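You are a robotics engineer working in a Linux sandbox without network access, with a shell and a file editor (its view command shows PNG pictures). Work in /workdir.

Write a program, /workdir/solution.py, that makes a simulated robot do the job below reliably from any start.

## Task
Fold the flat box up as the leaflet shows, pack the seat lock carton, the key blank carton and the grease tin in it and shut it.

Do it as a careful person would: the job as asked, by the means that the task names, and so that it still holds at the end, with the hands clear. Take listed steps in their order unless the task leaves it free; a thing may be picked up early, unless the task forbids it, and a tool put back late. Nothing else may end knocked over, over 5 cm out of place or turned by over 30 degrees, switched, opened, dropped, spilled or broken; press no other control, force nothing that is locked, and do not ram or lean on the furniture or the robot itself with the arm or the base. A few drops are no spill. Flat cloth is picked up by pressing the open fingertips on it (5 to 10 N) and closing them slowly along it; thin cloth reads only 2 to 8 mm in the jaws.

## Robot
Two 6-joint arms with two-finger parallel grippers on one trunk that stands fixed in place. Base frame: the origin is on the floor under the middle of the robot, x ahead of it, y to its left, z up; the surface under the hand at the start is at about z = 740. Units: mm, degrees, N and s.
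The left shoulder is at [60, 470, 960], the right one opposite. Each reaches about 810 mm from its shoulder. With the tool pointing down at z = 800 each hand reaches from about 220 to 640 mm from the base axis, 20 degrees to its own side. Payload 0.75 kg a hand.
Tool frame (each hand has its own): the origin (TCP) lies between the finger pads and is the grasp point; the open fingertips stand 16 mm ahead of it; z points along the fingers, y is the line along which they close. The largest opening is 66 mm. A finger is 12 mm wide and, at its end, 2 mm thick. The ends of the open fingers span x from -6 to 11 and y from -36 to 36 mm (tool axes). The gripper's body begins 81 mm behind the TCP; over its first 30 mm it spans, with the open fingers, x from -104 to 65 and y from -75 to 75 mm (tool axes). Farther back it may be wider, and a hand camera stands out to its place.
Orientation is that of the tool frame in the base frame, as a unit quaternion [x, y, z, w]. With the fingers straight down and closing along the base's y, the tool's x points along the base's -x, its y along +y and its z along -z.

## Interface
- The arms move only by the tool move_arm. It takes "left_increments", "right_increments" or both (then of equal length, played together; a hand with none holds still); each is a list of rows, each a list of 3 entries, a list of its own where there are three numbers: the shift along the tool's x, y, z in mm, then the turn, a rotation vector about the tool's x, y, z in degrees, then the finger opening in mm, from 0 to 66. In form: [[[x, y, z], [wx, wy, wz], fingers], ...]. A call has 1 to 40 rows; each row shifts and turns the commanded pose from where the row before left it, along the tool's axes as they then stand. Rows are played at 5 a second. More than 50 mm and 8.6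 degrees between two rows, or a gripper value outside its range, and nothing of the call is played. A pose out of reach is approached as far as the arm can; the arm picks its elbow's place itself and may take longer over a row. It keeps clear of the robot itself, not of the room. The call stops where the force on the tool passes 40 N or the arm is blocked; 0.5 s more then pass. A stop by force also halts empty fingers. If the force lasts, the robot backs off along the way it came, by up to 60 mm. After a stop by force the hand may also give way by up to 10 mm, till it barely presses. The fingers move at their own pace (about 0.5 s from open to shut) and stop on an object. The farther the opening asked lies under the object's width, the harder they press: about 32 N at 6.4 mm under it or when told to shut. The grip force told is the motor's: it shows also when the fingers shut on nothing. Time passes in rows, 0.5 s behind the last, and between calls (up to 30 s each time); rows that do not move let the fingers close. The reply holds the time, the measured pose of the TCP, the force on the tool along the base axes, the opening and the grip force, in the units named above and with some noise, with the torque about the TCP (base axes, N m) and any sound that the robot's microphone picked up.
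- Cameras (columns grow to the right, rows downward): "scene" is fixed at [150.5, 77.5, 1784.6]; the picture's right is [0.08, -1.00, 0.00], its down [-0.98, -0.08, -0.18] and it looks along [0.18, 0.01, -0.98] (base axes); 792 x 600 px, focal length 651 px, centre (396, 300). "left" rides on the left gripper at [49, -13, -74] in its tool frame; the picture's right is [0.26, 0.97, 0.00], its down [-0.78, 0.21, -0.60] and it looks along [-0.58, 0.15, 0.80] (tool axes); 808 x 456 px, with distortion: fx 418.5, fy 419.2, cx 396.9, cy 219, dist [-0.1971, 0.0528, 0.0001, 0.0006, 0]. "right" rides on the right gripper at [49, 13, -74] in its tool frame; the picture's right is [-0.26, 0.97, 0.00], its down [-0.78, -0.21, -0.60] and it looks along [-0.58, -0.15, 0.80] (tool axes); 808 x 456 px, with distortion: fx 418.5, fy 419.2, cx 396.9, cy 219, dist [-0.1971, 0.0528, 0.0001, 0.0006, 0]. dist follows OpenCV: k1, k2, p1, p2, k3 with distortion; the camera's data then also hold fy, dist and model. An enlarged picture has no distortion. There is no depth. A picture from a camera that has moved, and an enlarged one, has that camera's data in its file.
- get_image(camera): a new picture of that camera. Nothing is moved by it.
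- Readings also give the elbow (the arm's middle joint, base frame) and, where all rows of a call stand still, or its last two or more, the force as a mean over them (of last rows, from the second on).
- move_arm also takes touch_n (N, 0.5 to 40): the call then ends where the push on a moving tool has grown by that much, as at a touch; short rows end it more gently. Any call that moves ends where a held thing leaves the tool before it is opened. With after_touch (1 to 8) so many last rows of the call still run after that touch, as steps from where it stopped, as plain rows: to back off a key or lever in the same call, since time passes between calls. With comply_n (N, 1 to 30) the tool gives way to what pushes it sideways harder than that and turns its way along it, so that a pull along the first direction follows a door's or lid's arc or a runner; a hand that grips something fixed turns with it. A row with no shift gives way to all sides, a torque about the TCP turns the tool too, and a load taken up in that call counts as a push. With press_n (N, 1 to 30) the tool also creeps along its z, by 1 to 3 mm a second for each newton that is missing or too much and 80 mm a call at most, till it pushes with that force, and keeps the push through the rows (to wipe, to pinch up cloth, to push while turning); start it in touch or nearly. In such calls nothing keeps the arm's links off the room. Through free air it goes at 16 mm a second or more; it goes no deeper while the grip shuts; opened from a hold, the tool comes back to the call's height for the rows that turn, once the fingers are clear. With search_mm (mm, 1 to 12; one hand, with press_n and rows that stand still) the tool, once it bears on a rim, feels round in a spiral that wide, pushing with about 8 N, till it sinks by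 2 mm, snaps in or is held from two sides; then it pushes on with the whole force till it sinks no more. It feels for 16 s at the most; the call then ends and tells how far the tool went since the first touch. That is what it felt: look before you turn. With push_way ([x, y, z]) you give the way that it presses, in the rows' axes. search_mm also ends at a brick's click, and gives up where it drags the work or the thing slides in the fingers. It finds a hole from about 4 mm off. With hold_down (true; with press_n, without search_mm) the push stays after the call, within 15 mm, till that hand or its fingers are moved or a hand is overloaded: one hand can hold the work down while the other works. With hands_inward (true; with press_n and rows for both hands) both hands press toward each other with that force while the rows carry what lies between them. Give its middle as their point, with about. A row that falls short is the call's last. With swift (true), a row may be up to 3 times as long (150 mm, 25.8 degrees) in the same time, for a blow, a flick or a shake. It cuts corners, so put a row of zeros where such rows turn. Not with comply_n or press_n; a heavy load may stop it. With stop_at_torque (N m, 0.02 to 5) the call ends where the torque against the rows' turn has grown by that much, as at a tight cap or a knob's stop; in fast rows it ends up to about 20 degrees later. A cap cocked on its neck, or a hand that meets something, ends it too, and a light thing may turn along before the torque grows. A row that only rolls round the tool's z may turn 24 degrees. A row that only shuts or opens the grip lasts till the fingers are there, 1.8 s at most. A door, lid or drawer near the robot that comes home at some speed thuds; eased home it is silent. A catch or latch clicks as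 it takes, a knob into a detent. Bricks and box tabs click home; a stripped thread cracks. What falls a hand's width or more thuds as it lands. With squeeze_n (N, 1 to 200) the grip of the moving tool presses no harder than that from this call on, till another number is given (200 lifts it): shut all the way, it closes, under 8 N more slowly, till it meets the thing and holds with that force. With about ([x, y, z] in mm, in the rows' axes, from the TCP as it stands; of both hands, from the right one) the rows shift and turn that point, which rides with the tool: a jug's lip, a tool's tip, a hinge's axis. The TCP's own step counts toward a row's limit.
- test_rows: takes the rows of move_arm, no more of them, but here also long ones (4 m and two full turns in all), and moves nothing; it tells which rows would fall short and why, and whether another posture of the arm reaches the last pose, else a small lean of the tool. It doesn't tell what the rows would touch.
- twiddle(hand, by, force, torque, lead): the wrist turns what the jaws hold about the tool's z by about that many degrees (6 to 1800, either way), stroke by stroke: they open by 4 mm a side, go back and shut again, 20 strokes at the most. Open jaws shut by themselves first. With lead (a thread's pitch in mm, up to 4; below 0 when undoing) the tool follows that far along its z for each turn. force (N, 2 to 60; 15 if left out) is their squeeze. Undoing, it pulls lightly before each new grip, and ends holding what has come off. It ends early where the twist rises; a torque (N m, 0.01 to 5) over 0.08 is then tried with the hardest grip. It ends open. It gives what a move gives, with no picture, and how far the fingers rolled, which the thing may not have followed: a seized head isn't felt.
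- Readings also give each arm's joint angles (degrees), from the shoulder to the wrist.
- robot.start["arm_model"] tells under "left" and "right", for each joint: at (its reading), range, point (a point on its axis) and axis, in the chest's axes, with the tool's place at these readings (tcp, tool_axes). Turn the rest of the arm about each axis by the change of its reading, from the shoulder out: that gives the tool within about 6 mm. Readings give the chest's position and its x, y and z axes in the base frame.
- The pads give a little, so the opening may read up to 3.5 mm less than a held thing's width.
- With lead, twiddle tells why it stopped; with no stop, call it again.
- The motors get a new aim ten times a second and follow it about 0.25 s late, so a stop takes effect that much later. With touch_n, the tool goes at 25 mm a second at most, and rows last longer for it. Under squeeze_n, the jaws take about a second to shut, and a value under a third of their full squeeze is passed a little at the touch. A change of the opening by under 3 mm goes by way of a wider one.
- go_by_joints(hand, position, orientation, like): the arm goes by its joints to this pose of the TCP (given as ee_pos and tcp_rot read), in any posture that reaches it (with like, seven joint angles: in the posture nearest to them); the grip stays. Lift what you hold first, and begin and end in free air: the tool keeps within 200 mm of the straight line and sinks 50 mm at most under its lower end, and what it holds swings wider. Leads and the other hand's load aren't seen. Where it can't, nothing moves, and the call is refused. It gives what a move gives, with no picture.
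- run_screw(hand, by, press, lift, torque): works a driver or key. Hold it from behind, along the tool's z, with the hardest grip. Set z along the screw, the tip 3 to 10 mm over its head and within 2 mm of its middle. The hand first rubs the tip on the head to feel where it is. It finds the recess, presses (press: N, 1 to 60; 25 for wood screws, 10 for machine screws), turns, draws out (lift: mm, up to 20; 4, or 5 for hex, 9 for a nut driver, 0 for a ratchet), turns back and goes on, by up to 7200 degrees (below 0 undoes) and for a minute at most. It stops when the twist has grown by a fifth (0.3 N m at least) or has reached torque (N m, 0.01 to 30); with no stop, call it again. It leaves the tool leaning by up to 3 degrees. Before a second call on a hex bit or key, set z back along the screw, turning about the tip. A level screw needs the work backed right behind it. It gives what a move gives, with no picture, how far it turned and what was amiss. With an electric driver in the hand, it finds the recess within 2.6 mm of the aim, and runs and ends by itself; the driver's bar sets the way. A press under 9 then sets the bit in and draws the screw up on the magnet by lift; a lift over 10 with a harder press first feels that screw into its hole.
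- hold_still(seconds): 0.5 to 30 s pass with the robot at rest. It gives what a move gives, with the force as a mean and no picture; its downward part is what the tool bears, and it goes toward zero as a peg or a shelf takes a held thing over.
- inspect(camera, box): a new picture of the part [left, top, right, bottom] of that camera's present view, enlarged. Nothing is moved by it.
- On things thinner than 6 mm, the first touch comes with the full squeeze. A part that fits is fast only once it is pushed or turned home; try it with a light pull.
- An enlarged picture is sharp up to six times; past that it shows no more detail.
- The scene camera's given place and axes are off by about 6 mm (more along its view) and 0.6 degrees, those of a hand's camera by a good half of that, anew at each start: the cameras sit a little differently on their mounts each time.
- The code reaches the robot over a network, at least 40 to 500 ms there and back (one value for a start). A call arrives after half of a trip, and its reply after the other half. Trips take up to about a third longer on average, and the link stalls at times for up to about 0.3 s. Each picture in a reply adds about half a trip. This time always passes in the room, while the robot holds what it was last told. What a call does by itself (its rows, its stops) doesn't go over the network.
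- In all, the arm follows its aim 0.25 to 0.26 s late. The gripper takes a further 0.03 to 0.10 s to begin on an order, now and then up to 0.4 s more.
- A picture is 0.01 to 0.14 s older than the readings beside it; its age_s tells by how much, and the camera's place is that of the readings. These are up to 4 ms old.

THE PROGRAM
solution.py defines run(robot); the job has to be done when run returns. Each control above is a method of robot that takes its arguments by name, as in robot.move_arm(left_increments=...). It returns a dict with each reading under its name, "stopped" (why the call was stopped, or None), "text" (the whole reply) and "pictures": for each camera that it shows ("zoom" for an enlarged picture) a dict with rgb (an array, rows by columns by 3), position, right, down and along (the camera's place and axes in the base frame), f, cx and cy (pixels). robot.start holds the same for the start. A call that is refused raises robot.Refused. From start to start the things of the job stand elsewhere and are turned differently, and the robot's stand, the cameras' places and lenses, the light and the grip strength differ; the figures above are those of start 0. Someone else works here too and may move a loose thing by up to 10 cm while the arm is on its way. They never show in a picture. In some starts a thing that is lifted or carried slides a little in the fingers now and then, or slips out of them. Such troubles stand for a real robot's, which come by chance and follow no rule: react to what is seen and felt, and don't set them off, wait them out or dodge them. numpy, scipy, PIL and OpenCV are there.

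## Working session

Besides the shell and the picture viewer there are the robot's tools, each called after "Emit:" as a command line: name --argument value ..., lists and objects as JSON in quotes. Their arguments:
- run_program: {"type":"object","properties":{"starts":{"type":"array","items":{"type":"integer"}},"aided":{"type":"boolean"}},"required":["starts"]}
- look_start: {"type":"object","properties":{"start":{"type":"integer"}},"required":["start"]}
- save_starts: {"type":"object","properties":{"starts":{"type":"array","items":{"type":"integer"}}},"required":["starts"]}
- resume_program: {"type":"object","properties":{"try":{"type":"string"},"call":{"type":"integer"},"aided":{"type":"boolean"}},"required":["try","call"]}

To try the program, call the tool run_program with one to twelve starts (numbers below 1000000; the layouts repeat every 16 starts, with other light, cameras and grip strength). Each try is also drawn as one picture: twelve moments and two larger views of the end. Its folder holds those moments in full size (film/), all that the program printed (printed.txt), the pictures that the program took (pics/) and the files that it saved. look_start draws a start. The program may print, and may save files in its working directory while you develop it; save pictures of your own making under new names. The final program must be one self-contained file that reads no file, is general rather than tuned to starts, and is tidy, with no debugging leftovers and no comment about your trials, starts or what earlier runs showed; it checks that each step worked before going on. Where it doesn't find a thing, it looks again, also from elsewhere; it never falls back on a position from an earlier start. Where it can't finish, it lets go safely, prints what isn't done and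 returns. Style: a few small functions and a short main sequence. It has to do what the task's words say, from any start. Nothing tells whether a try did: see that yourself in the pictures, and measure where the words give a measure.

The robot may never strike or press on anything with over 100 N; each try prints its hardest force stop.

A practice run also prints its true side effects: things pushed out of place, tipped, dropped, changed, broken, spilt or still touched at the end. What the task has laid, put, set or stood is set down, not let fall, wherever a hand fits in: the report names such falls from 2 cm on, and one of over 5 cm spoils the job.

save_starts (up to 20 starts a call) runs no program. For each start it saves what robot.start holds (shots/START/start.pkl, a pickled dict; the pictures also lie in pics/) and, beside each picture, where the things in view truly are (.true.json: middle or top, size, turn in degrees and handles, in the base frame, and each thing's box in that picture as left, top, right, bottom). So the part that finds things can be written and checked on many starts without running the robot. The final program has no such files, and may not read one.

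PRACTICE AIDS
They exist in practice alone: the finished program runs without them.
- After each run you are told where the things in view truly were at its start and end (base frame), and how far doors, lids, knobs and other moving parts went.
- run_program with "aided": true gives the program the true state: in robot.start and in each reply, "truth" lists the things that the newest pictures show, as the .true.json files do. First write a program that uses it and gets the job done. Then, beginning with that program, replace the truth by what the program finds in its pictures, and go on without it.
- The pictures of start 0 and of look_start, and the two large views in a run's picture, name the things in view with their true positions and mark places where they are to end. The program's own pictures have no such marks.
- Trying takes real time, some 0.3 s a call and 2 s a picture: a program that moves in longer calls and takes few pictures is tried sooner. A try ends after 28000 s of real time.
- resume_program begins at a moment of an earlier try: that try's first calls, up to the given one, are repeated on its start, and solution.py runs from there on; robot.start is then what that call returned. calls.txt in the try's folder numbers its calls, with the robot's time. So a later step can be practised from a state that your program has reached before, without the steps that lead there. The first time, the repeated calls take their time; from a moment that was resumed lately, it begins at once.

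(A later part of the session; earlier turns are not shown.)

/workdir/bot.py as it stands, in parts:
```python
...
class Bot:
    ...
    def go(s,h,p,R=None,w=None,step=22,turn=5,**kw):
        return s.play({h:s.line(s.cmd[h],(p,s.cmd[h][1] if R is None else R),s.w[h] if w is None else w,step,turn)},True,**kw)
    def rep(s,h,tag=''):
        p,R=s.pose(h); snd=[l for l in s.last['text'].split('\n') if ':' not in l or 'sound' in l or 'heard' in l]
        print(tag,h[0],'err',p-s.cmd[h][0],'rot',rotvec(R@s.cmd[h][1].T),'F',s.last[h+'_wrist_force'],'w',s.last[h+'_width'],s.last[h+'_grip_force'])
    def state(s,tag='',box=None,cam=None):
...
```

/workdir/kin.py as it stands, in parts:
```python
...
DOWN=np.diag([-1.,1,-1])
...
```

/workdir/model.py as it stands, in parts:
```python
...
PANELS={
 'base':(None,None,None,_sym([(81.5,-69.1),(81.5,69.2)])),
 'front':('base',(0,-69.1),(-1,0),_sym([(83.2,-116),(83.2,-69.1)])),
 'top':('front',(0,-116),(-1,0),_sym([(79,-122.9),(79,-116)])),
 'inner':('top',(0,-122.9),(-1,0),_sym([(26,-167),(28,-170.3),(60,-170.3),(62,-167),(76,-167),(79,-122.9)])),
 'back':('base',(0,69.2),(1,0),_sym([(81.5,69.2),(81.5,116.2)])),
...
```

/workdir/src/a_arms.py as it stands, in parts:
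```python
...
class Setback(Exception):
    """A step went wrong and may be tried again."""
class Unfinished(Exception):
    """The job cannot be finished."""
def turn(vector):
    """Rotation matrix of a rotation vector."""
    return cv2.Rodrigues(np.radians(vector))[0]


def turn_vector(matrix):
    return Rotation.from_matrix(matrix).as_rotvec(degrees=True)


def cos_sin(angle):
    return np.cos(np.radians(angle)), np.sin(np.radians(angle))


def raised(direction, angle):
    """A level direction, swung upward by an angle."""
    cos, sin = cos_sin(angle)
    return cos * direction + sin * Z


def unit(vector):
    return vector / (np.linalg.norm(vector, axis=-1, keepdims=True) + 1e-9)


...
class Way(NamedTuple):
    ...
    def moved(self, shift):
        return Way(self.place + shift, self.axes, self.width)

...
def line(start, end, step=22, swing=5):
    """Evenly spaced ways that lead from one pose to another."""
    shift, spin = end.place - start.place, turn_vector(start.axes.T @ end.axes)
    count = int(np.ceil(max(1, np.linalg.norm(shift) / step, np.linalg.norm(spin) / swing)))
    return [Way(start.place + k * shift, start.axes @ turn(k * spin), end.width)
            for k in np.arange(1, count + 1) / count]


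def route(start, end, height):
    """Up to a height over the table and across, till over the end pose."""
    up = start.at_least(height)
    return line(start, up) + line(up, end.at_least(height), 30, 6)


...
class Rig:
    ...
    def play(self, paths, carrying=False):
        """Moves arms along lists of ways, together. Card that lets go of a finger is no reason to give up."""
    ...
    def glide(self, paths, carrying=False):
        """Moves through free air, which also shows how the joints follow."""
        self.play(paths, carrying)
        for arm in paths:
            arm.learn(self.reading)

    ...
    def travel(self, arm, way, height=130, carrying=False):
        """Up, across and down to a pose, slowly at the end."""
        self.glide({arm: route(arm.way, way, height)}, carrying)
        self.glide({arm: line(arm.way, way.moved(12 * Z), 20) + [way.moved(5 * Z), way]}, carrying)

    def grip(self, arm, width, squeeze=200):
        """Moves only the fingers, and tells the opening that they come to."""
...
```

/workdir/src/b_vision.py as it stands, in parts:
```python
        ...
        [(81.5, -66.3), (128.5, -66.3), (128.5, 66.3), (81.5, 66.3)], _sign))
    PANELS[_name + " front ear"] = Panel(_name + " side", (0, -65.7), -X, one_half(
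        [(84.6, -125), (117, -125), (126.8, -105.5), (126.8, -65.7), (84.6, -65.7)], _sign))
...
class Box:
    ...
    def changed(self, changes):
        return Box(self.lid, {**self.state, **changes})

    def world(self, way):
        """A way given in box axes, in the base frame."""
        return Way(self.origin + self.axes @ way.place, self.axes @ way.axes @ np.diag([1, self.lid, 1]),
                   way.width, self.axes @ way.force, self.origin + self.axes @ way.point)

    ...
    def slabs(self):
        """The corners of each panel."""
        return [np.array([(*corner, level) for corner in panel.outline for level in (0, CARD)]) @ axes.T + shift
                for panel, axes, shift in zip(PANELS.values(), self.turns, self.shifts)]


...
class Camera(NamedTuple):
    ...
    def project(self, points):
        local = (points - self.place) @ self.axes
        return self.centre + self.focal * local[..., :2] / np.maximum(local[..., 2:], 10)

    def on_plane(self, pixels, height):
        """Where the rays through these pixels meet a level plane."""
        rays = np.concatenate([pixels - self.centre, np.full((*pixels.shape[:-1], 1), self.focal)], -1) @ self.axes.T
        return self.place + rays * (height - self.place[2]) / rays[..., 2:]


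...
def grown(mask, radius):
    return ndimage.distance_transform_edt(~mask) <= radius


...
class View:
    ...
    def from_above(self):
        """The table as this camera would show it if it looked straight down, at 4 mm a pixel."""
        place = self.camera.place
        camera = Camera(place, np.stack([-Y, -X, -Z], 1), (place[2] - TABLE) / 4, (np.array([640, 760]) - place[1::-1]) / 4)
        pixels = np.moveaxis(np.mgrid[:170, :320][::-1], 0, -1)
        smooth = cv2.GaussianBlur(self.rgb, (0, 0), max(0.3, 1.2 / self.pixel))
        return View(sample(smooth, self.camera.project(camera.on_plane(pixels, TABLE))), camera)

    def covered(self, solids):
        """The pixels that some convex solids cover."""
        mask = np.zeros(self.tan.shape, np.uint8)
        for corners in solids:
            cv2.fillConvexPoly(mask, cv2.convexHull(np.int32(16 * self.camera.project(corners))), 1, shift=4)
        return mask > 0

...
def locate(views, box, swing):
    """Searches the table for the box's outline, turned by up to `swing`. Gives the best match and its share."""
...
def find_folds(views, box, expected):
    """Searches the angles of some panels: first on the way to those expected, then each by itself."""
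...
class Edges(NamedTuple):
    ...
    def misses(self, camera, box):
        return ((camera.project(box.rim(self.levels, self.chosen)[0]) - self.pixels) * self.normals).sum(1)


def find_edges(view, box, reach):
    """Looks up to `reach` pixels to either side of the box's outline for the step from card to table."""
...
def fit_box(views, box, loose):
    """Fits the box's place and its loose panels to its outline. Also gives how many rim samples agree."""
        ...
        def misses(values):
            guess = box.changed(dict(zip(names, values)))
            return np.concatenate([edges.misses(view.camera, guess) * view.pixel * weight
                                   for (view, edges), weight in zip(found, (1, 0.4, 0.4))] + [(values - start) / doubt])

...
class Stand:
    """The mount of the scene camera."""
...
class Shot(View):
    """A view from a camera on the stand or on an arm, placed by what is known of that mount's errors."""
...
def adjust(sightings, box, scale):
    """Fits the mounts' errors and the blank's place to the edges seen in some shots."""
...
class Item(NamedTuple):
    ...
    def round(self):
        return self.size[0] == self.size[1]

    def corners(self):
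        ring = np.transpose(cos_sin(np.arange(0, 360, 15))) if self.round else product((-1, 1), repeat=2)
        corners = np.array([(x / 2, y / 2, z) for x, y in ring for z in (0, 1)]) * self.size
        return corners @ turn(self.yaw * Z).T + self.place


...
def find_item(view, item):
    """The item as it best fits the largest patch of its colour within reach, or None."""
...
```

```bash
cd /workdir && cat > src/c_job.py <<'E'


# ------------------------------------------------------------------------------------- working at the box

FRONT, LID = -1, 1  # the two ends of the box, and the hands that stand there
WORK_X = 390
TRAY_Y, LID_Y, PACK_Y = 0, -110, -30  # where along its own y the box lies while these are worked on


def along(end, lean):
    """Tool axes with the fingers closing along x and the hand leaning toward its own shoulder."""
    return turn(-end * lean * X) @ turn(-end * 90 * Z) @ DOWN


def across(lean):
    """Tool axes with the fingers closing along y and pointing toward +y by an angle."""
    return turn(lean * X) @ DOWN


def tip(point, axes, width=0, finger=0, force=ZERO, toward=-Z, inset=0):
    """The way that puts a fingertip (-1 or 1; 0 for the middle) on a point, with its corner that leads."""
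    point = np.array(point, float)
    corner = TIP + [5 * np.clip(8 * axes[:, 0] @ toward, -1, 1), finger * width / 2, -inset]
    return Way(point - axes @ corner, axes, width, np.array(force, float), point)


class Job(Rig):
    """The rig together with what is known of the box. One hand may hold the box down while the other works."""

    def __init__(self, robot):
        super().__init__(robot)
        self.stand = Stand()
        self.box = None
        self.locked = set()  # panels that can no longer move
        self.holder = self.hold_way = None

    def arm(self, end):
        return self.arms[end * self.box.lid < 0]

    def headroom(self):
        """A height at which the hands pass over the box."""
        return 130 if self.box is None else max(130, self.box.rim()[0][:, 2].max() - TABLE + 70)

    def reach(self, end, way):
        self.travel(self.arm(end), self.box.world(way), self.headroom())

    def move(self, end, way, step=22):
        self.go(self.arm(end), self.box.world(way), step)

    def shift(self, end, vector):
        self.go(self.arm(end), self.arm(end).way.moved(self.box.axes @ vector))

    def work(self, end, ways):
        """Plays ways given in box axes. The holding hand pushes back, so that the box stays put."""
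        ways = [self.box.world(way) for way in ways]
        paths = {self.arm(end): ways}
        if self.holder:
            paths[self.holder] = [self.hold_way._replace(force=self.hold_way.force - way.force * [.5, .5, 0])
                                  for way in ways]
        self.play(paths)

    def hold(self, end, way, force):
        """Presses the box down with one hand, and checks that the box is still under it."""
        self.reach(end, way.moved(6 * Z))
        self.work(end, [way._replace(force=-share * force * Z) for share in (0, .35, .7, 1)])
        self.keep_holding(end)
        self.holder.heading *= 0.4  # friction would otherwise count toward the force at which the robot stops

    def keep_holding(self, end):
        self.holder, self.hold_way, before = self.arm(end), self.arm(end).way, self.box
        self.look()
        if np.linalg.norm(self.box.origin - before.origin) > 20:
            raise Setback("the box has moved")

    def release(self):
        arm, way, self.holder = self.holder, self.hold_way, None
        if arm:
            self.play({arm: [way._replace(force=share * way.force) for share in (.6, .2, -.1)]})
            self.go(arm, way.moved(70 * Z))

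    def withdraw(self):
        """Gets both hands off the box after a setback, the holding one last."""
        for arm in sorted(self.arms, key=lambda arm: arm is self.holder):
            if arm.way.place[2] < TABLE + 150:
                free = arm.way.moved(ZERO)._replace(width=max(arm.way.width, 30))
                try:
                    self.play({arm: [free, free] + line(free, free.moved(15 * Z - 45 * free.axes[:, 2]))})
                except Setback as setback:
                    print(f"While drawing back: {setback}")
        self.holder = None

    def send(self, ways):
        """Takes arms to poses high over the table."""
        paths = {arm: route(arm.way, way, self.headroom()) for arm, way in ways.items()
                 if np.linalg.norm(arm.way.place - way.place) > 1}
        if paths:
            self.glide({arm: path + line(path[-1], ways[arm]) for arm, path in paths.items()})

    def park(self):
        """Both hands high and to the sides, out of the scene camera's view."""
        self.send({arm: Way(np.array([330, 470 * arm.side, 1130.]), along(arm.side, 0), 66) for arm in self.arms})

    def shoot(self, mount):
        return Shot(mount, self.robot.get_image(camera=mount.name))

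    def close_up(self):
        """An enlarged picture of the box by the scene camera."""
        pixels = self.scene.camera.project(self.box.rim()[0])
        size = np.array(self.scene.tan.shape[::-1])
        half = size / 2 * min(1, ((np.ptp(pixels, axis=0) + 110 / self.scene.pixel) / size).max())
        middle = np.clip((pixels.min(0) + pixels.max(0)) / 2, half, size - half)
        return Shot(self.stand, self.robot.inspect(camera="scene", box=np.r_[middle - half, middle + half].round().tolist()))

    def look(self, expected=None):
        """Fits the box anew to the scene camera's view and the free hands', with some panels' expected angles."""
        free = [arm for arm in self.arms if arm is not self.holder]
        for height, swing in ((190, 30), (190, 30), (280, 60), (340, 90)):
            self.send({arm: Way(np.array([300, 300 * arm.side, TABLE + height]), along(arm.side, 8), 66) for arm in free})
            views = [self.close_up()] + [self.shoot(arm) for arm in free]
            box = find_folds(views, self.box, expected) if expected else self.box
            spotted = locate(views, box, swing)[0]
            jump = np.linalg.norm(spotted.origin - box.origin) + 2 * abs(spotted["yaw"] - box["yaw"])
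            if jump > 25:
                self.box = self.box.changed({name: spotted[name] for name in ("x", "y", "yaw")})
                continue
            loose = [name for name in PANELS if box[name] > 0 and name not in self.locked]
            box, agreeing = fit_box(views, spotted if jump > 8 else box, loose)
            if agreeing >= 30:
                self.box = box
                return
        raise Unfinished("the box cannot be made out")

    def survey(self):
        """Views of the whole table, one after another from different places."""
        self.park()
        self.scene = self.shoot(self.stand)
        yield self.scene
        for y in (300, 480, 130):
            self.send({arm: Way(np.array([300, y * arm.side, 1020.]), turn(15 * Y) @ DOWN, 66) for arm in self.arms})
            yield from (self.shoot(mount) for mount in (self.stand, *self.arms))


def find_blank(job):
    """Finds the flat blank with the scene camera."""
    for view in job.survey():
        if view.mount is job.stand:
            guesses = [Box(lid, {"x": 410, "y": 0}) for lid in (1, -1)]
            job.box, share = max((locate([view], guess, 90) for guess in guesses), key=lambda found: found[1])
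            if share > 0.6:
                return
    raise Unfinished("the flat box was not found")


def viewpoints(arm, box):
    """Poses, with the wrist turned every way, from which the arm's camera sees the blank."""
    home = np.array([300, 300 * arm.side, 950])
    for lean, roll, pitch, distance, offset in (
            (0, 0, 25, 400, 60), (0, 45, 15, 340, 130), (0, 90, 15, 300, 40), (0, 130, 20, 330, 100),
            (25, 90, 0, 330, -40), (10, 90, 0, 380, 60), (35, 60, 15, 300, 0), (25, 0, 0, 280, 100),
            (0, -45, 15, 300, 150), (-12, 0, 0, 270, 120), (10, 20, -8, 340, 0)):
        axes = turn(-arm.side * lean * X) @ turn(-arm.side * roll * Z) @ turn(pitch * Y) @ DOWN
        target = box.origin + 55 * box.axes[:, 1] + offset * arm.side * Y
        place = target - axes @ (np.array([49, -13 * arm.side, -74]) + distance * np.array([-.45, .12 * arm.side, .88]))
        way = Way(np.clip(place, (250, -500, TABLE + 100), (440, 500, 1100)), axes, 66)
        for _ in range(20):
            if arm.margin(line(arm.way, way)) > 3:
                yield way
                break
            way = way.moved(0.15 * (home - way.place))


def sight(job, shot, sightings, reaches):
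    """Adds a shot of the blank to the sightings and fits its mount again."""
    outline = locate([shot], job.box, 9)[0]
    for reach in reaches:
        sightings[shot] = find_edges(shot, outline, reach)
        related = {other: edges for other, edges in sightings.items() if other.mount in (job.stand, shot.mount)}
        outline = job.box = adjust(related, job.box, reach / 3)


def calibrate(job):
    """Learns the errors of both arms and of all cameras from views of the flat blank."""
    for _ in range(3):
        find_blank(job)
        sightings = {}
        sight(job, job.close_up(), sightings, (16, 8, 4))
        for arm in job.arms:
            for way in viewpoints(arm, job.box):
                job.go(arm, way, 30)
                sight(job, job.shoot(arm), sightings, (16, 8, 4))
            job.park()
        for _ in range(2):
            sightings = {shot: find_edges(shot, job.box, 4) for shot in sightings}
            job.box = adjust(sightings, job.box, 1)
        last = job.close_up()
        sightings[last] = find_edges(last, job.box, 4)
        good = [shot.mount for shot, edges in sightings.items() if (abs(edges.misses(shot.camera, job.box)) < 1.5).sum() > 40]
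        if good.count(job.stand) == 2 and all(good.count(arm) >= 8 for arm in job.arms):
            return
    raise Unfinished("the arms could not be calibrated")


# ------------------------------------------------------------------------------------------ moving things

def search(job, item):
    for view in job.survey():
        found = find_item(view, item)
        if found:
            return found
    raise Unfinished(f"the {item.name} was not found")


def grasp_way(item, yaw, lean):
    """The open hand round an item, with the fingertips a little below its middle."""
    axes = turn(yaw * Z) @ turn(lean * Y) @ DOWN
    return Way(item.place + item.size[2] / 2 * Z - axes @ (TIP - 4 * Z), axes, min(66, item.size[1] + 24))


def peering(way):
    """A pose from which the hand's camera sees what a grasp would take."""
    return way.moved(35 * way.axes[:, 0] * [1, 1, 0] + 75 * Z)._replace(width=66)


def carry_height(job, start, end):
    """The height of the TCP at which a held item passes just over what lies on its way."""
    rim = job.box.rim()[0]
    track = np.linspace(start.place, end.place, 20)
    near = np.linalg.norm((rim[:, None] - track)[..., :2], axis=-1).min(1) < 70
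    return rim[near, 2].max(initial=TABLE + 25) - TABLE + 36


def hand_room(job, way):
    """How far the gripper's body keeps from the raised card and from the robot's own platform."""
    body = np.array([(-104, 0, -84), (62, 0, -68), (0, 75, -78), (0, -75, -78), (-50, 0, -84)]) @ way.axes.T + way.place
    to_card = np.linalg.norm(job.box.rim()[0][:, None] - body, axis=-1).min() - 25
    return min(to_card, np.maximum(body[:, 0] - 190, body[:, 2] - 865).min())


def plan_transfer(job, item, goals):
    """The arm, goal and hand poses for moving an item that keep farthest from all limits."""
    plans = []
    yaws = range(0, 360, 30) if item.round else (item.yaw, item.yaw + 180)
    for arm, goal, yaw, flip, lean in product(job.arms, goals, yaws, (0, 180), (0, -10, 10, -20, 20)):
        start, end = grasp_way(item, yaw, lean), grasp_way(goal, goal.yaw + flip, lean)
        if min(arm.margin([way]) for way in (start, end, peering(start), peering(end))) > 0:
            paths = route(arm.way, start, job.headroom()), route(start, end, carry_height(job, start, end)) + [end]
            margin = min(*map(arm.margin, paths), hand_room(job, start), hand_room(job, end), 10)
            swing = np.linalg.norm(turn_vector(start.axes.T @ end.axes))
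            plans.append((margin - 0.25 * abs(lean) - 0.01 * swing, arm, goal, start, end))
    if not plans:
        raise Setback(f"no arm can take the {item.name} there")
    return max(plans, key=lambda plan: plan[0])[1:]


def set_down(job, arm, item, way, height):
    way = way._replace(width=0)
    job.travel(arm, way.moved(Z), height, carrying=True)
    job.play({arm: [way.moved(-Z)]}, carrying=True)
    job.grip(arm, item.size[1] + 6)
    job.go(arm, way.moved(70 * Z)._replace(width=item.size[1] + 6), 18)


def transfer(job, item, goals):
    """Moves an item to one of some goals. Gives the goal, and the item as it is then seen to lie."""
    for _ in range(4):
        arm, goal, start, end = plan_transfer(job, item, goals)
        job.travel(arm, peering(start), job.headroom())
        seen = find_item(job.shoot(arm), item)
        if not seen:
            raise Setback(f"the {item.name} is gone")
        swing = 0 if item.round else (seen.yaw - item.yaw + 90) % 180 - 90
        shift, item = seen.place - item.place, seen
        if np.linalg.norm(shift) < 10 and abs(swing) < 8:
            break
    else:
        raise Setback(f"the {item.name} does not lie still")
    start = Way(start.place + shift, turn(swing * Z) @ start.axes, start.width)
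    job.travel(arm, start, start.place[2] - TABLE + 40)
    if not -6 < job.grip(arm, 0, squeeze=15) - item.size[1] < 3:
        job.grip(arm, start.width)
        raise Setback(f"missed the {item.name}")
    try:
        set_down(job, arm, item, end, carry_height(job, start, end))
    except Setback:
        if item.size[1] - 6 < job.reading[arm.name + "_width"] < item.size[1] + 3:
            set_down(job, arm, item, start, carry_height(job, start, end))
        raise
    job.go(arm, peering(end))
    return goal, find_item(job.shoot(arm), item)


def between(box, goal, share):
    return box.changed({name: box[name] + share * (goal[name] - box[name]) for name in ("x", "y", "yaw")})


def free_spots(top, swept, item):
    """Places for an item on bare table, off the box's way, as near the middle as they come."""
    rim = grown(swept, 8) & ~swept & top.clear
    tones = np.stack([top.tan, top.red - top.green, top.green], -1)
    bare = (abs(tones - np.median(tones[rim], axis=0)) < (0.09, 0.04, 0.4)).all(-1)
    room = np.ones(((item.size[0] + 24) // 4, (item.size[1] + 40) // 4), np.uint8)
    apart = ~grown(top.covered([item.corners()]), 0) | True
    fits = cv2.erode(np.uint8(bare | grown(top.covered([item.corners()]), 3)), room, borderValue=0) & apart
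    fits &= cv2.erode(np.uint8(~grown(swept, 5)), room)
    places = top.camera.on_plane(np.argwhere(fits)[:, ::-1].astype(float), TABLE)
    wanted = np.array([430, np.copysign(220, item.place[1]), TABLE])
    return [item._replace(place=place, yaw=0.0) for place in places[np.linalg.norm(places - wanted, axis=1).argsort()[:1]]]


def make_room(job, goal):
    """Puts aside the goods that lie where the box is to go, or where the fingers will work round it."""
    stations = [between(job.box, goal, share) for share in np.linspace(0, 1, 8)]
    if not job.locked:
        stations.append(goal.changed({"y": goal["y"] - 20 * goal.lid}))
    for _ in range(8):
        scene = next(job.survey())
        top = scene.from_above()
        swept = top.covered([corners for box in stations for corners in box.slabs()])
        goods = [find_item(scene, item) or search(job, item) for item in ITEMS if item.name not in job.packed]
        hindering = [item for item in goods if (top.covered([item.corners()]) & grown(swept, 7)).any()]
        if not hindering:
            return
        try:
            transfer(job, hindering[0], free_spots(top, swept, hindering[0]))
        except Setback as setback:
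            print(f"Putting the {hindering[0].name} aside: {setback}")
            job.withdraw()
    raise Unfinished("no room could be made for the box")


def slide(job, goal):
    """Slides the blank over the table with a fingertip of each hand on it."""
    box, offset = job.box, np.clip(WORK_X - job.box["x"], -40, 40)
    spots = {job.arm(FRONT): (offset, -30, CARD), job.arm(LID): (offset, 160, CARD)}

    def finger(arm, share, press, height=0):
        here, ahead = (moved.origin + moved.axes @ spots[arm] for moved in (between(box, goal, k) for k in (share, share + .01)))
        return tip(here + height * Z, along(arm.side, 20), force=.55 * max(press, 0) * unit(ahead - here) - press * Z)

    for arm in spots:
        job.travel(arm, finger(arm, 0, 0, 6), job.headroom())
    shares = np.linspace(0, 1, 2 + int(np.linalg.norm(goal.origin - box.origin) / 8 + abs(goal["yaw"] - box["yaw"]) / 3))
    job.play({arm: [finger(arm, 0, 0), finger(arm, 0, 4)] + [finger(arm, share, 8) for share in shares] for arm in spots})
    job.play({arm: [finger(arm, 1, press) for press in (8, 6, 4, 2, 0, -2)] + [finger(arm, 1, 0, z) for z in (5, 20, 40)]
              for arm in spots})


def drag(job, goal):
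    """Draws the tray over the table by its front wall."""
    arm, way = job.arm(FRONT), tip((0, -65.7, 26), across(3), 30)
    job.reach(FRONT, way)
    if not 4 < job.grip(arm, 0, squeeze=12) < 16:
        job.grip(arm, 30)
        raise Setback("missed the front wall")
    shares = np.linspace(0, 1, 2 + int(np.linalg.norm(goal.origin - job.box.origin) / 15 + abs(goal["yaw"] - job.box["yaw"]) / 4))
    try:
        job.play({arm: [between(job.box, goal, share).world(way._replace(width=0)) for share in shares]})
    finally:
        job.grip(arm, 30)
    job.go(arm, arm.way.moved(45 * Z))


def bring(job, y):
    """Brings the box square to the robot, to where both hands reach the next fold."""
    for attempt in range(6):
        goal = job.box.changed({"x": WORK_X, "y": y * job.box.lid, "yaw": 0})
        if (abs(goal.origin - job.box.origin) < (14, 22, 1)).all() and abs(job.box["yaw"]) < 6:
            return
        make_room(job, goal)
        job.look()
        goal = between(job.box, goal, min(1, 40 / max(1, abs(job.box["yaw"]))))
        (drag if job.locked else slide)(job, goal)
        job.box = job.box.changed({name: goal[name] for name in ("x", "y", "yaw")})
        job.look()
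    raise Setback("the box does not go to its place")
E
cat > src/d_skills.py <<'E'


# ------------------------------------------------------------------------------------------------ folding

class Leaf(NamedTuple):
    """A panel that lies on the table, and the hand that lifts it with the inside of its outer finger."""
    end: int
    hinge: np.ndarray
    out: np.ndarray
    length: float
    axes: np.ndarray
    tilts: tuple  # of the finger toward the hinge, with the panel flat and upright

    def point(self, angle, radius):
        return self.hinge + radius * raised(self.out, angle) - CARD / 2 * raised(self.out, angle + 90)

    def finger(self, point, force=ZERO, angle=0):
        axes = turn(np.interp(angle, (40, 90), self.tilts) * np.cross(Z, self.out)) @ self.axes
        return tip(point, axes, np.interp(angle, (40, 90), (60, 25)), np.sign(axes[:, 1] @ self.out), force)

    def edge(self, angle, below=0, press=0, lift=0):
        """The fingertip some way below the panel's edge, pressing toward the hinge and lifting."""
        point = self.point(angle, self.length) - below * Z if angle < 90 else self.point(angle, self.length - below)
        force = lift * raised(self.out, angle + 90) - press * raised(self.out, angle)
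        return self.finger(np.maximum(point, (-np.inf, -np.inf, 0)), force, angle)

    def meeting(self, press):
        """Down onto the table beside the edge, and along the table against it."""
        return [self.finger(self.point(0, self.length + gap), -down * Z - inward * self.out)
                for gap, down, inward in ((6, 0, 0), (6, 4, 0), (3, 4, 2), (0, 4, 4), (0, 3, .6 * press), (0, 3, press))]


def bite(job, leaf, top=40, press=14):
    """Lifts a flat panel by friction on its edge, far enough that it stays a little off the table."""
    start, lift = leaf.point(0, leaf.length + 6), np.clip(215 / leaf.length, 4.5, 5.5)
    job.reach(leaf.end, leaf.finger(start + 5 * Z))
    job.work(leaf.end, leaf.meeting(press))
    job.work(leaf.end, [leaf.edge(top * k, 0, press, lift * min(1, 1.8 * k)) for k in (.1, .25, .4, .6, .8, 1)])
    held = job.reading[job.arm(leaf.end).name + "_grip_force"] > 1
    job.work(leaf.end, [leaf.edge(top, 0, press / 2, lift / 2), leaf.edge(top), leaf.edge(top).moved(12 * leaf.out),
                        leaf.finger(start + 10 * Z), leaf.finger(start + 4 * Z)])
    return held


def overbend(job, leaf, name, limit):
    """Bends a panel up and over to an angle, and lets it spring back."""
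    def pushing(angle, share=1):
        known = (8, 16, 25, 45, 55, 70, 90, 100)
        return leaf.edge(angle, np.interp(angle, known, (4, 5, 5, 5, 6, 8, 11, 11)),
                         share * np.interp(angle, known, (8, 8, 7, 5, 3, 1, 0, 0)),
                         share * np.interp(angle, known, (1, 3, 4, 4, 4, 3, 3, 4)))

    begin = job.box[name] - 5
    if begin < 15:
        if not bite(job, leaf):
            bite(job, leaf, press=15.5)
        job.work(leaf.end, leaf.meeting(8))
    else:
        job.reach(leaf.end, pushing(begin, 0).moved(8 * leaf.out))
    job.work(leaf.end, [pushing(angle) for angle in (8, 16, 25, 35, 45, 55, 70, 90) if angle > min(begin, 89)])
    job.work(leaf.end, [pushing(angle) for angle in np.linspace(90, limit, 2 + (limit - 90) // 10)] + [pushing(limit, 1.3)])
    job.work(leaf.end, [pushing(angle, 0) for angle in np.linspace(limit, 0.58 * limit - 25, 7)])
    job.shift(leaf.end, 60 * Z)


def raise_side(job, name):
    sign = SIDES[name.split()[0]]
    job.hold(FRONT, tip((-45 * sign, -10, CARD), along(FRONT, 33)), 15)
    overbend(job, Leaf(LID, np.array([81.5 * sign, 15, CARD / 2]), sign * X, 47, along(LID, 33), (5.5, 5.5)), name, 142)


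def crease_wing(job, name):
    sign = SIDES[name.split()[0]]
    job.hold(FRONT, tip((-35 * sign, 182, CARD), along(FRONT, 35)), 15)
    overbend(job, Leaf(LID, np.array([76.9 * sign, 198, CARD / 2]), sign * X, 39.1, along(LID, 33), (5.5, 5.5)), name, 176)


def crease_flap(job, name):
    """Creases the flap only so far that its spring will hold the shut lid down."""
    job.hold(FRONT, tip((0, 152, CARD), across(28)), 12)
    overbend(job, Leaf(LID, np.array([0, 244, CARD / 2]), Y, 38.6, DOWN, (8, 20)), name, 100)


def turn_ear(job, name):
    """Sweeps an ear inward with the shut fingers; once the sides stand fast, right round against its side."""
    out, end = SIDES[name.split()[0]] * X, FRONT if "front" in name else LID
    axes, limit = along(end, 22 if job.locked else 25), 174 if job.locked else 140
    fingers = np.array([(x, y * (1.5 + .456 * back), -back) for back in (0, 29)
                        for x in (-5 - .4 * back, 5 + .18 * back) for y in (1, -1)]) @ axes.T

    def sweep(angle, force, gap=0):
        side = 90 if job.locked else np.interp(angle, (-20, 0, 40, 90, 140), (70, 72, 82, 76, 72))
        cos, sin = cos_sin(angle)
        inward = raised(out, side + 90)
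        onward, outside = cos * end * Y + sin * inward, sin * end * Y - cos * inward
        point = (81.5 * out + 65.7 * end * Y + CARD / 2 * Z + 19 * raised(out, side)
                 + np.interp(angle, (0, 90, 170), (36, 41, 45)) * onward)
        return tip(point + (CARD / 2 + gap - (fingers @ outside).min()) * outside, axes, force=-force * outside, toward=ZERO)

    if job.locked:
        hold_wall_top(job, 33)
    else:
        job.hold(-end, tip((0, 30 if end == FRONT else -40, CARD), along(-end, 33)), 15)
    begin = job.box[name] - 10
    job.reach(end, sweep(begin - 10, 0, 2))
    job.work(end, [sweep(angle, 1.4) for angle in np.linspace(begin, limit, 2 + int(limit - begin) // 13)]
             + [sweep(limit, 3 if job.locked else 1.4)])
    job.work(end, [sweep(angle, 0, 1) for angle in np.linspace(limit, 0.6 * limit - 27, 6)])
    job.shift(end, 60 * Z)


def hold_wall_top(job, lean):
    job.hold(FRONT, tip((0, -65, 50), along(FRONT, lean), 60), 12)


def on_panel(end, angles, radius, outside=CARD / 2):
    """A point on the outside of a panel in the row at one end of the base, and that panel's inward normal."""
    lengths = (47, 127.8 if end == LID else 6.9)[:len(angles) - 1] + (radius,)
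    slopes = np.cumsum(angles)
    inward = raised(end * Y, slopes[-1] + 90)
    reach = sum(length * raised(end * Y, slope) for length, slope in zip(lengths, slopes))
    return np.array([0, 69.15 * end, CARD / 2]) + reach - outside * inward, inward


def curl_front(job, name):
    """Curls the wall top and the inner wall up into a hook, while the front wall still lies on the table."""
    job.hold(LID, tip((0, 35, CARD), along(LID, 33)), 15)
    strip = Leaf(FRONT, np.array([0, -111, CARD / 2]), -Y, 56, DOWN, (8, 8))
    if job.box["top"] + job.box["inner"] > 20:
        job.reach(FRONT, strip.finger((0, -176, 6)))
    elif not bite(job, strip, 36, 13):
        bite(job, strip, 36, 14.5)
    hook = strip._replace(hinge=np.array([0, -118, 3.5]))

    def outer(angle, radius, below, lean, width, forward=0, upward=0):
        return tip(hook.point(angle, radius) - below * Z, across(lean), width, -1, (0, forward, upward))

    job.work(FRONT, [tip((0, -168, 6), across(5), 40, -1)] + [outer(*row) for row in (
        (20, 49, 10, 5, 40, 2, 0), (30, 49, 11, 3, 35, 4, .5), (42, 49, 11, 0, 30, 4, 0), (56, 49, 12, -3, 25, 4, -1),
        (72, 49, 13, -6, 25, 3.5, -1.5), (90, 49, 14, -8, 25, 3, -1.5))])
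    job.work(FRONT, [outer(angle, 36, 0, lean, 25, 3 * cos_sin(angle)[1], 3 * cos_sin(angle)[0] - 1)
                     for angle, lean in ((102, -6), (114, -3), (126, 0), (138, 3))])
    job.work(FRONT, [outer(angle, 38, 0, 5, 35) for angle in (120, 100, 80, 60, 45)]
             + [tip((0, -165, 25), across(10), 60, -1)])


def raise_front(job, name):
    """Slips a finger under the hook and swings the front wall up, the other finger passing over it."""
    def outer(y, z, lean=35, forward=0, upward=0, width=66):
        return tip((0, y, z), across(lean), width, -1, (0, forward, upward))

    def under(angle, radius, *rest):
        return outer(*on_panel(FRONT, [angle], radius)[0][1:], *rest)

    job.hold(LID, tip((0, 35, CARD), along(LID, 33)), 15)
    beside = min(-135, on_panel(FRONT, [job.box[panel] for panel in ("front", "top", "inner")], 47)[0][1] - 18)
    job.reach(FRONT, outer(beside, 12))
    job.work(FRONT, [outer(max(y, beside), z) for y, z in ((-150, 9), (-140, 5), (-130, 3))] + [outer(-122, 2.5, 35, 1)])
    job.work(FRONT, [under(*row) for row in ((3, 49, 35, 4, 1), (6, 47, 35, 4, 2.5), (12, 45, 35, 3.5, 3),
                                             (20, 42, 35, 3, 3), (30, 39, 35, 2.5, 3))])
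    job.work(FRONT, [under(angle, 37, lean, 3 * cos_sin(angle)[1] + 1, 3 * cos_sin(angle)[0] - 1)
                     for angle, lean in ((42, 32), (54, 29), (66, 26), (78, 24), (90, 24), (102, 24))])
    job.work(FRONT, [under(angle, radius, 22) for angle, radius in ((95, 46), (82, 50), (68, 54), (56, 58))]
             + [outer(*row) for row in ((-110, 60, 22), (-116, 78, 22), (-120, 100, 18), (-124, 125, 18))])


def hold_sides_upright(job):
    """Lays a finger on each back ear and presses them down and together, which pulls both sides upright."""
    pointing = along(LID, 68)[:, 2]

    def on_ears(near, far, over_near, over_far, press_near, press_far, y=81):
        ears = [81.5 * sign * X + y * Y + 57 * raised(sign * X, angle + 39.7) + (CARD / 2 + over) * Z
                for sign, angle, over in ((-1, near, over_near), (1, far, over_far))]
        span = ears[1] - ears[0]
        closing = unit(span - pointing * (span @ pointing))
        axes = np.stack([np.cross(closing, pointing), closing, pointing], 1)
        return Way(np.mean(ears, 0) - axes @ (17.3, 0, -37), axes, min(66, np.linalg.norm(span) - 50),
                   -(press_near + press_far) * Z, np.average(ears, 0, (press_near + 1e-3, press_far + 1e-3)))

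    job.reach(LID, on_ears(66, 86, 10, 24, 0, 0))
    for rows in (((66, 86, 5, 19, 0, 0), (66, 86, 1, 15, 1, 0), (66, 86, 0, 14, 3, 0)),
                 ((71, 81, 0, 12, 3, 0), (76, 76, 0, 9.5, 3, 0), (81, 71, 0, 7, 3, 0), (86, 66, 0, 5, 3, 0)),
                 ((86, 66, 0, 2, 3, 0), (86, 66, 0, 0, 3, 1), (86, 66, 0, 0, 3, 3)),
                 ((86, 71, 0, 0, 3, 3, 80), (86, 76, 0, 0, 3, 3, 79), (86, 81, 0, 0, 3, 3, 78), (86, 86, 0, 0, 3, 3, 77)),
                 ((90, 90, 0, 0, 3, 3, 76), (94, 94, 0, 0, 3, 3, 75), (97, 97, 0, 0, 3, 3, 74))):
        job.work(LID, [on_ears(*row) for row in rows])
    job.keep_holding(LID, {f"{side} {part}": 88 for side in SIDES for part in ("side", "front ear")})


def lock_front(job, name):
    """Rolls the hook over the front ears and pinches the double wall till its tabs click into the base."""
    def pinch(point, lean):
        """The opening at which the outer finger just touches the top of the upright front wall."""
        corner = across(lean).T @ (np.array([0, -70.5, 48.5]) - point)
        return 0.096 * min(0, corner[2]) - corner[1]

    def roll(front, curl, radius, lean, gap, force):
        top = min(0.8 * curl, 90)
        point, inward = on_panel(FRONT, (front, top, curl - top), radius)
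        wall, normal = on_panel(FRONT, [front], 0)
        width = max((point - wall) @ normal / cos_sin(front + lean - 90)[0], pinch(point, lean) if lean < 5 else 0)
        return tip(point, across(lean), min(width + gap, 52), 1, force * inward)

    def press(y, z, lean, gap, force):
        return tip((0, y, z), across(lean), pinch((0, y, z), lean) + gap, 1, -force * Z)

    hold_sides_upright(job)
    job.reach(FRONT, tip((0, -130, 68), across(25), 52, 1))
    job.work(FRONT, [tip((0, -115, 69), across(25), 52, 1)] + [roll(*row) for row in (
        (42, 55, 33, 25, 30, 0), (49, 62, 33, 25, 20, 1), (56, 68, 34, 25, 15, 1.5), (63, 74, 34, 25, 10, 2),
        (70, 79, 35, 24, 6, 2.5), (76, 84, 36, 20, 4, 3))])
    job.work(FRONT, [roll(82, 92, 37, 14, 3, 3), roll(88, 100, 37, 8, 2, 3)])
    arm = job.arm(FRONT)
    for ways in ([roll(90, 112, 36, 3, 0, 3), roll(90, 125, 36, -2, -1, 3)],
                 [press(-37, 24, -4, -1, 5), press(-41, 20, -6, -1, 7), press(-44, 17, -6, -1, 8)],
                 [press(-44, 12, -6, -1, 10), press(-44, 7, -6, -1, 12), press(-44, CARD, -6, -1, 12)],
                 [press(-48, CARD, -6, -1, 6), press(-52, CARD, -6, -1, 4)],
                 [press(-55, CARD, -6, -2, 4), press(-58, CARD, -6, -3, 4)],
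                 [press(-63, CARD, -6, -4, 4)] * 2, [press(-60, CARD, -6, 0, 4)] * 3, [press(-56, CARD, -6, 1, 4)] * 3):
        job.play({arm: [job.box.world(way) for way in ways]})
    job.play({arm: [arm.way.moved(ZERO)._replace(width=30)] * 3})
    job.shift(FRONT, 70 * Z)


def raise_back(job, name):
    """Pulls the lid up by its flap, so that the card creases at the foot of the back wall and not at the lid."""
    def at_flap(back, flap, width=0, pull=0, radius=26):
        lid = min(0.3 * back, 5)
        force = pull * raised(Y, back) + min(pull, 1) * raised(Y, back + 90)
        return tip(on_panel(LID, (back, lid, flap), radius, 0)[0], across(back + lid + flap - 90), width, 0, force, inset=8)

    job.hold(FRONT, tip((0, 15, CARD), across(19)), 11)
    back, flap = job.box["back"], job.box["flap"]
    job.reach(LID, at_flap(back, flap, 22, radius=62))
    job.move(LID, at_flap(back, flap, 22), 12)
    job.grip(job.arm(LID), 0)
    job.work(LID, [at_flap(angle, np.interp(angle, (38, 54, 70), (flap, 40, 28)), pull=1.5)
                   for angle in (3, 8, 14, 22, 30, 38, 46, 54, 62, 70) if angle > back])
    job.work(LID, [at_flap(*angles) for angles in ((62, 36), (54, 44), (46, 52), (38, 52), (32, 50))])
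    job.grip(job.arm(LID), 25)
    job.move(LID, at_flap(32, 50, 25, radius=75))


def swing_lid(job):
    """Pushes the lid up from behind till the back wall stands, and on till the wings have entered."""
    def behind(back, lid, radius, gap, lean, force):
        point, inward = on_panel(LID, (back, lid), radius, gap)
        return tip(point, along(LID, lean), force=force * inward, toward=inward)

    back, lid = job.box["back"], job.box["lid"]
    job.reach(LID, behind(back - 2, lid, 175, 8, 65, 0))
    rows = ((28, 2, 112, 4, 65, .3), (38, 3, 110, 2, 65, .5), (48, 4, 108, 1.4, 65, .7), (58, 5, 106, 1.4, 62, .8),
            (68, 6, 102, 1.4, 59, 1), (78, 7, 102, 1.4, 56, 1), (86, 8, 102, 1.4, 53, 1), (91, 12, 102, 1.4, 50, 1),
            (90, 22, 102, 1.4, 48, 1), (90, 32, 102, 1.4, 48, 1), (89, 42, 96, 1.4, 48, 1), (89, 49, 93, 1.4, 49, 1))
    job.work(LID, [behind(back - 4, lid, radius, 8, 65, 0) for radius in (150, 115)]
             + [behind(*row) for row in rows if row[0] + row[1] > back + lid] + [behind(89, 55, 90, 1.4, 50, 1)])


def tuck_flap(job):
    """Folds the flap in with one finger and presses the lid home with the other, the back wall propped."""
    def straddle(slope, flap, radius, lean, back=85, gap=CARD / 2, share=1, down=0):
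        point, inward = on_panel(LID, (back, slope - back, flap), radius, gap)
        cos, sin = cos_sin(flap)
        folding = share * 120 * np.clip((flap - 42) / 48, 0, 1) / radius  # from the creases' moments, 120 N mm
        lowering = share * (120 - folding * (radius + 128 * cos)) / (128 * sin)
        force = folding * inward + lowering * raised(Y, slope + flap) - down * Z
        return tip(point, across(lean), 31, -1, force, inset=1)

    def on_lid(slope, lean, down, forward=0, width=48, gap=CARD / 2):
        return tip(on_panel(LID, (86, slope - 86), 104, gap)[0], across(lean), width, 1, (0, forward, -down))

    def prop(y, z, force=ZERO):
        return tip((0, y, z), along(LID, 45), 50, force=force, toward=-Y)

    def together(ways):
        job.play({job.arm(FRONT): [job.box.world(way) for way in ways],
                  job.arm(LID): [job.box.world(prop(72, 36, -way.force * [.7, .7, 0])) for way in ways]})

    job.holder = None
    job.shift(FRONT, 25 * Z - 45 * Y)
    job.move(FRONT, straddle(144, 41, 28, 40, 89, 24).moved(-35 * Y))
    job.move(FRONT, straddle(144, 41, 28, 40, 89, 13))
    job.work(FRONT, [straddle(144, 41, 28, 40, 89, 6, 0), straddle(144, 44, 28, 40, 89, share=.3),
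                     straddle(145, 50, 28, 40, 88, share=.6), straddle(146, 57, 28, 40, 86)])
    job.shift(LID, 25 * Y + 20 * Z)
    for y, z in ((95, 85), (82, 40), (73, 36)):
        job.move(LID, prop(y, z))
    together([straddle(146, *row) for row in ((67, 27, 35), (77, 26, 30), (87, 25, 25), (97, 24, 22), (106, 24, 20))])
    together([straddle(slope, flap, 24, lean, down=.5) for slope, flap, lean in ((151, 106, 24), (156, 106, 29), (160, 105, 33))])
    together([straddle(164, 103, 24, 37, down=.8), straddle(168, 100, 24, 40, down=.8)])
    together([on_lid(168, 32, 2, 3, 33), on_lid(168, 24, 2, 1.5, 37), on_lid(168, 15, 2, 0, 42), on_lid(168, 6, 2)])
    together([on_lid(172, 3, 3), on_lid(176, 0, 4), on_lid(179, 0, 5), on_lid(180, 0, 5)])
    together([on_lid(180, 0, 2), on_lid(179, 0, 0), on_lid(179, 0, 0, gap=10), on_lid(179, 0, 0, gap=40)])
    job.shift(LID, 30 * Y + 40 * Z)


def shut_lid(job, name):
    hold_wall_top(job, 45)
    swing_lid(job)
    tuck_flap(job)
E
cat > src/e_main.py <<'E'


# ------------------------------------------------------------------------------------------------ the job

def fold(job, action, y, name, least, expected):
    """Repeats an action, with the box in its place, till the pictures show a panel folded far enough."""
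    for _ in range(4):
        if job.box[name] >= least:
            break
        try:
            bring(job, y)
            action(job, name)
            job.send_home(action)
            job.release()
        except Setback as setback:
            print(f"Folding the {name}: {setback}")
            job.withdraw()
        job.look(expected)
    if job.box[name] < least:
        raise Unfinished(f"the {name} does not stay folded")
E
```

```text
(no output)
```

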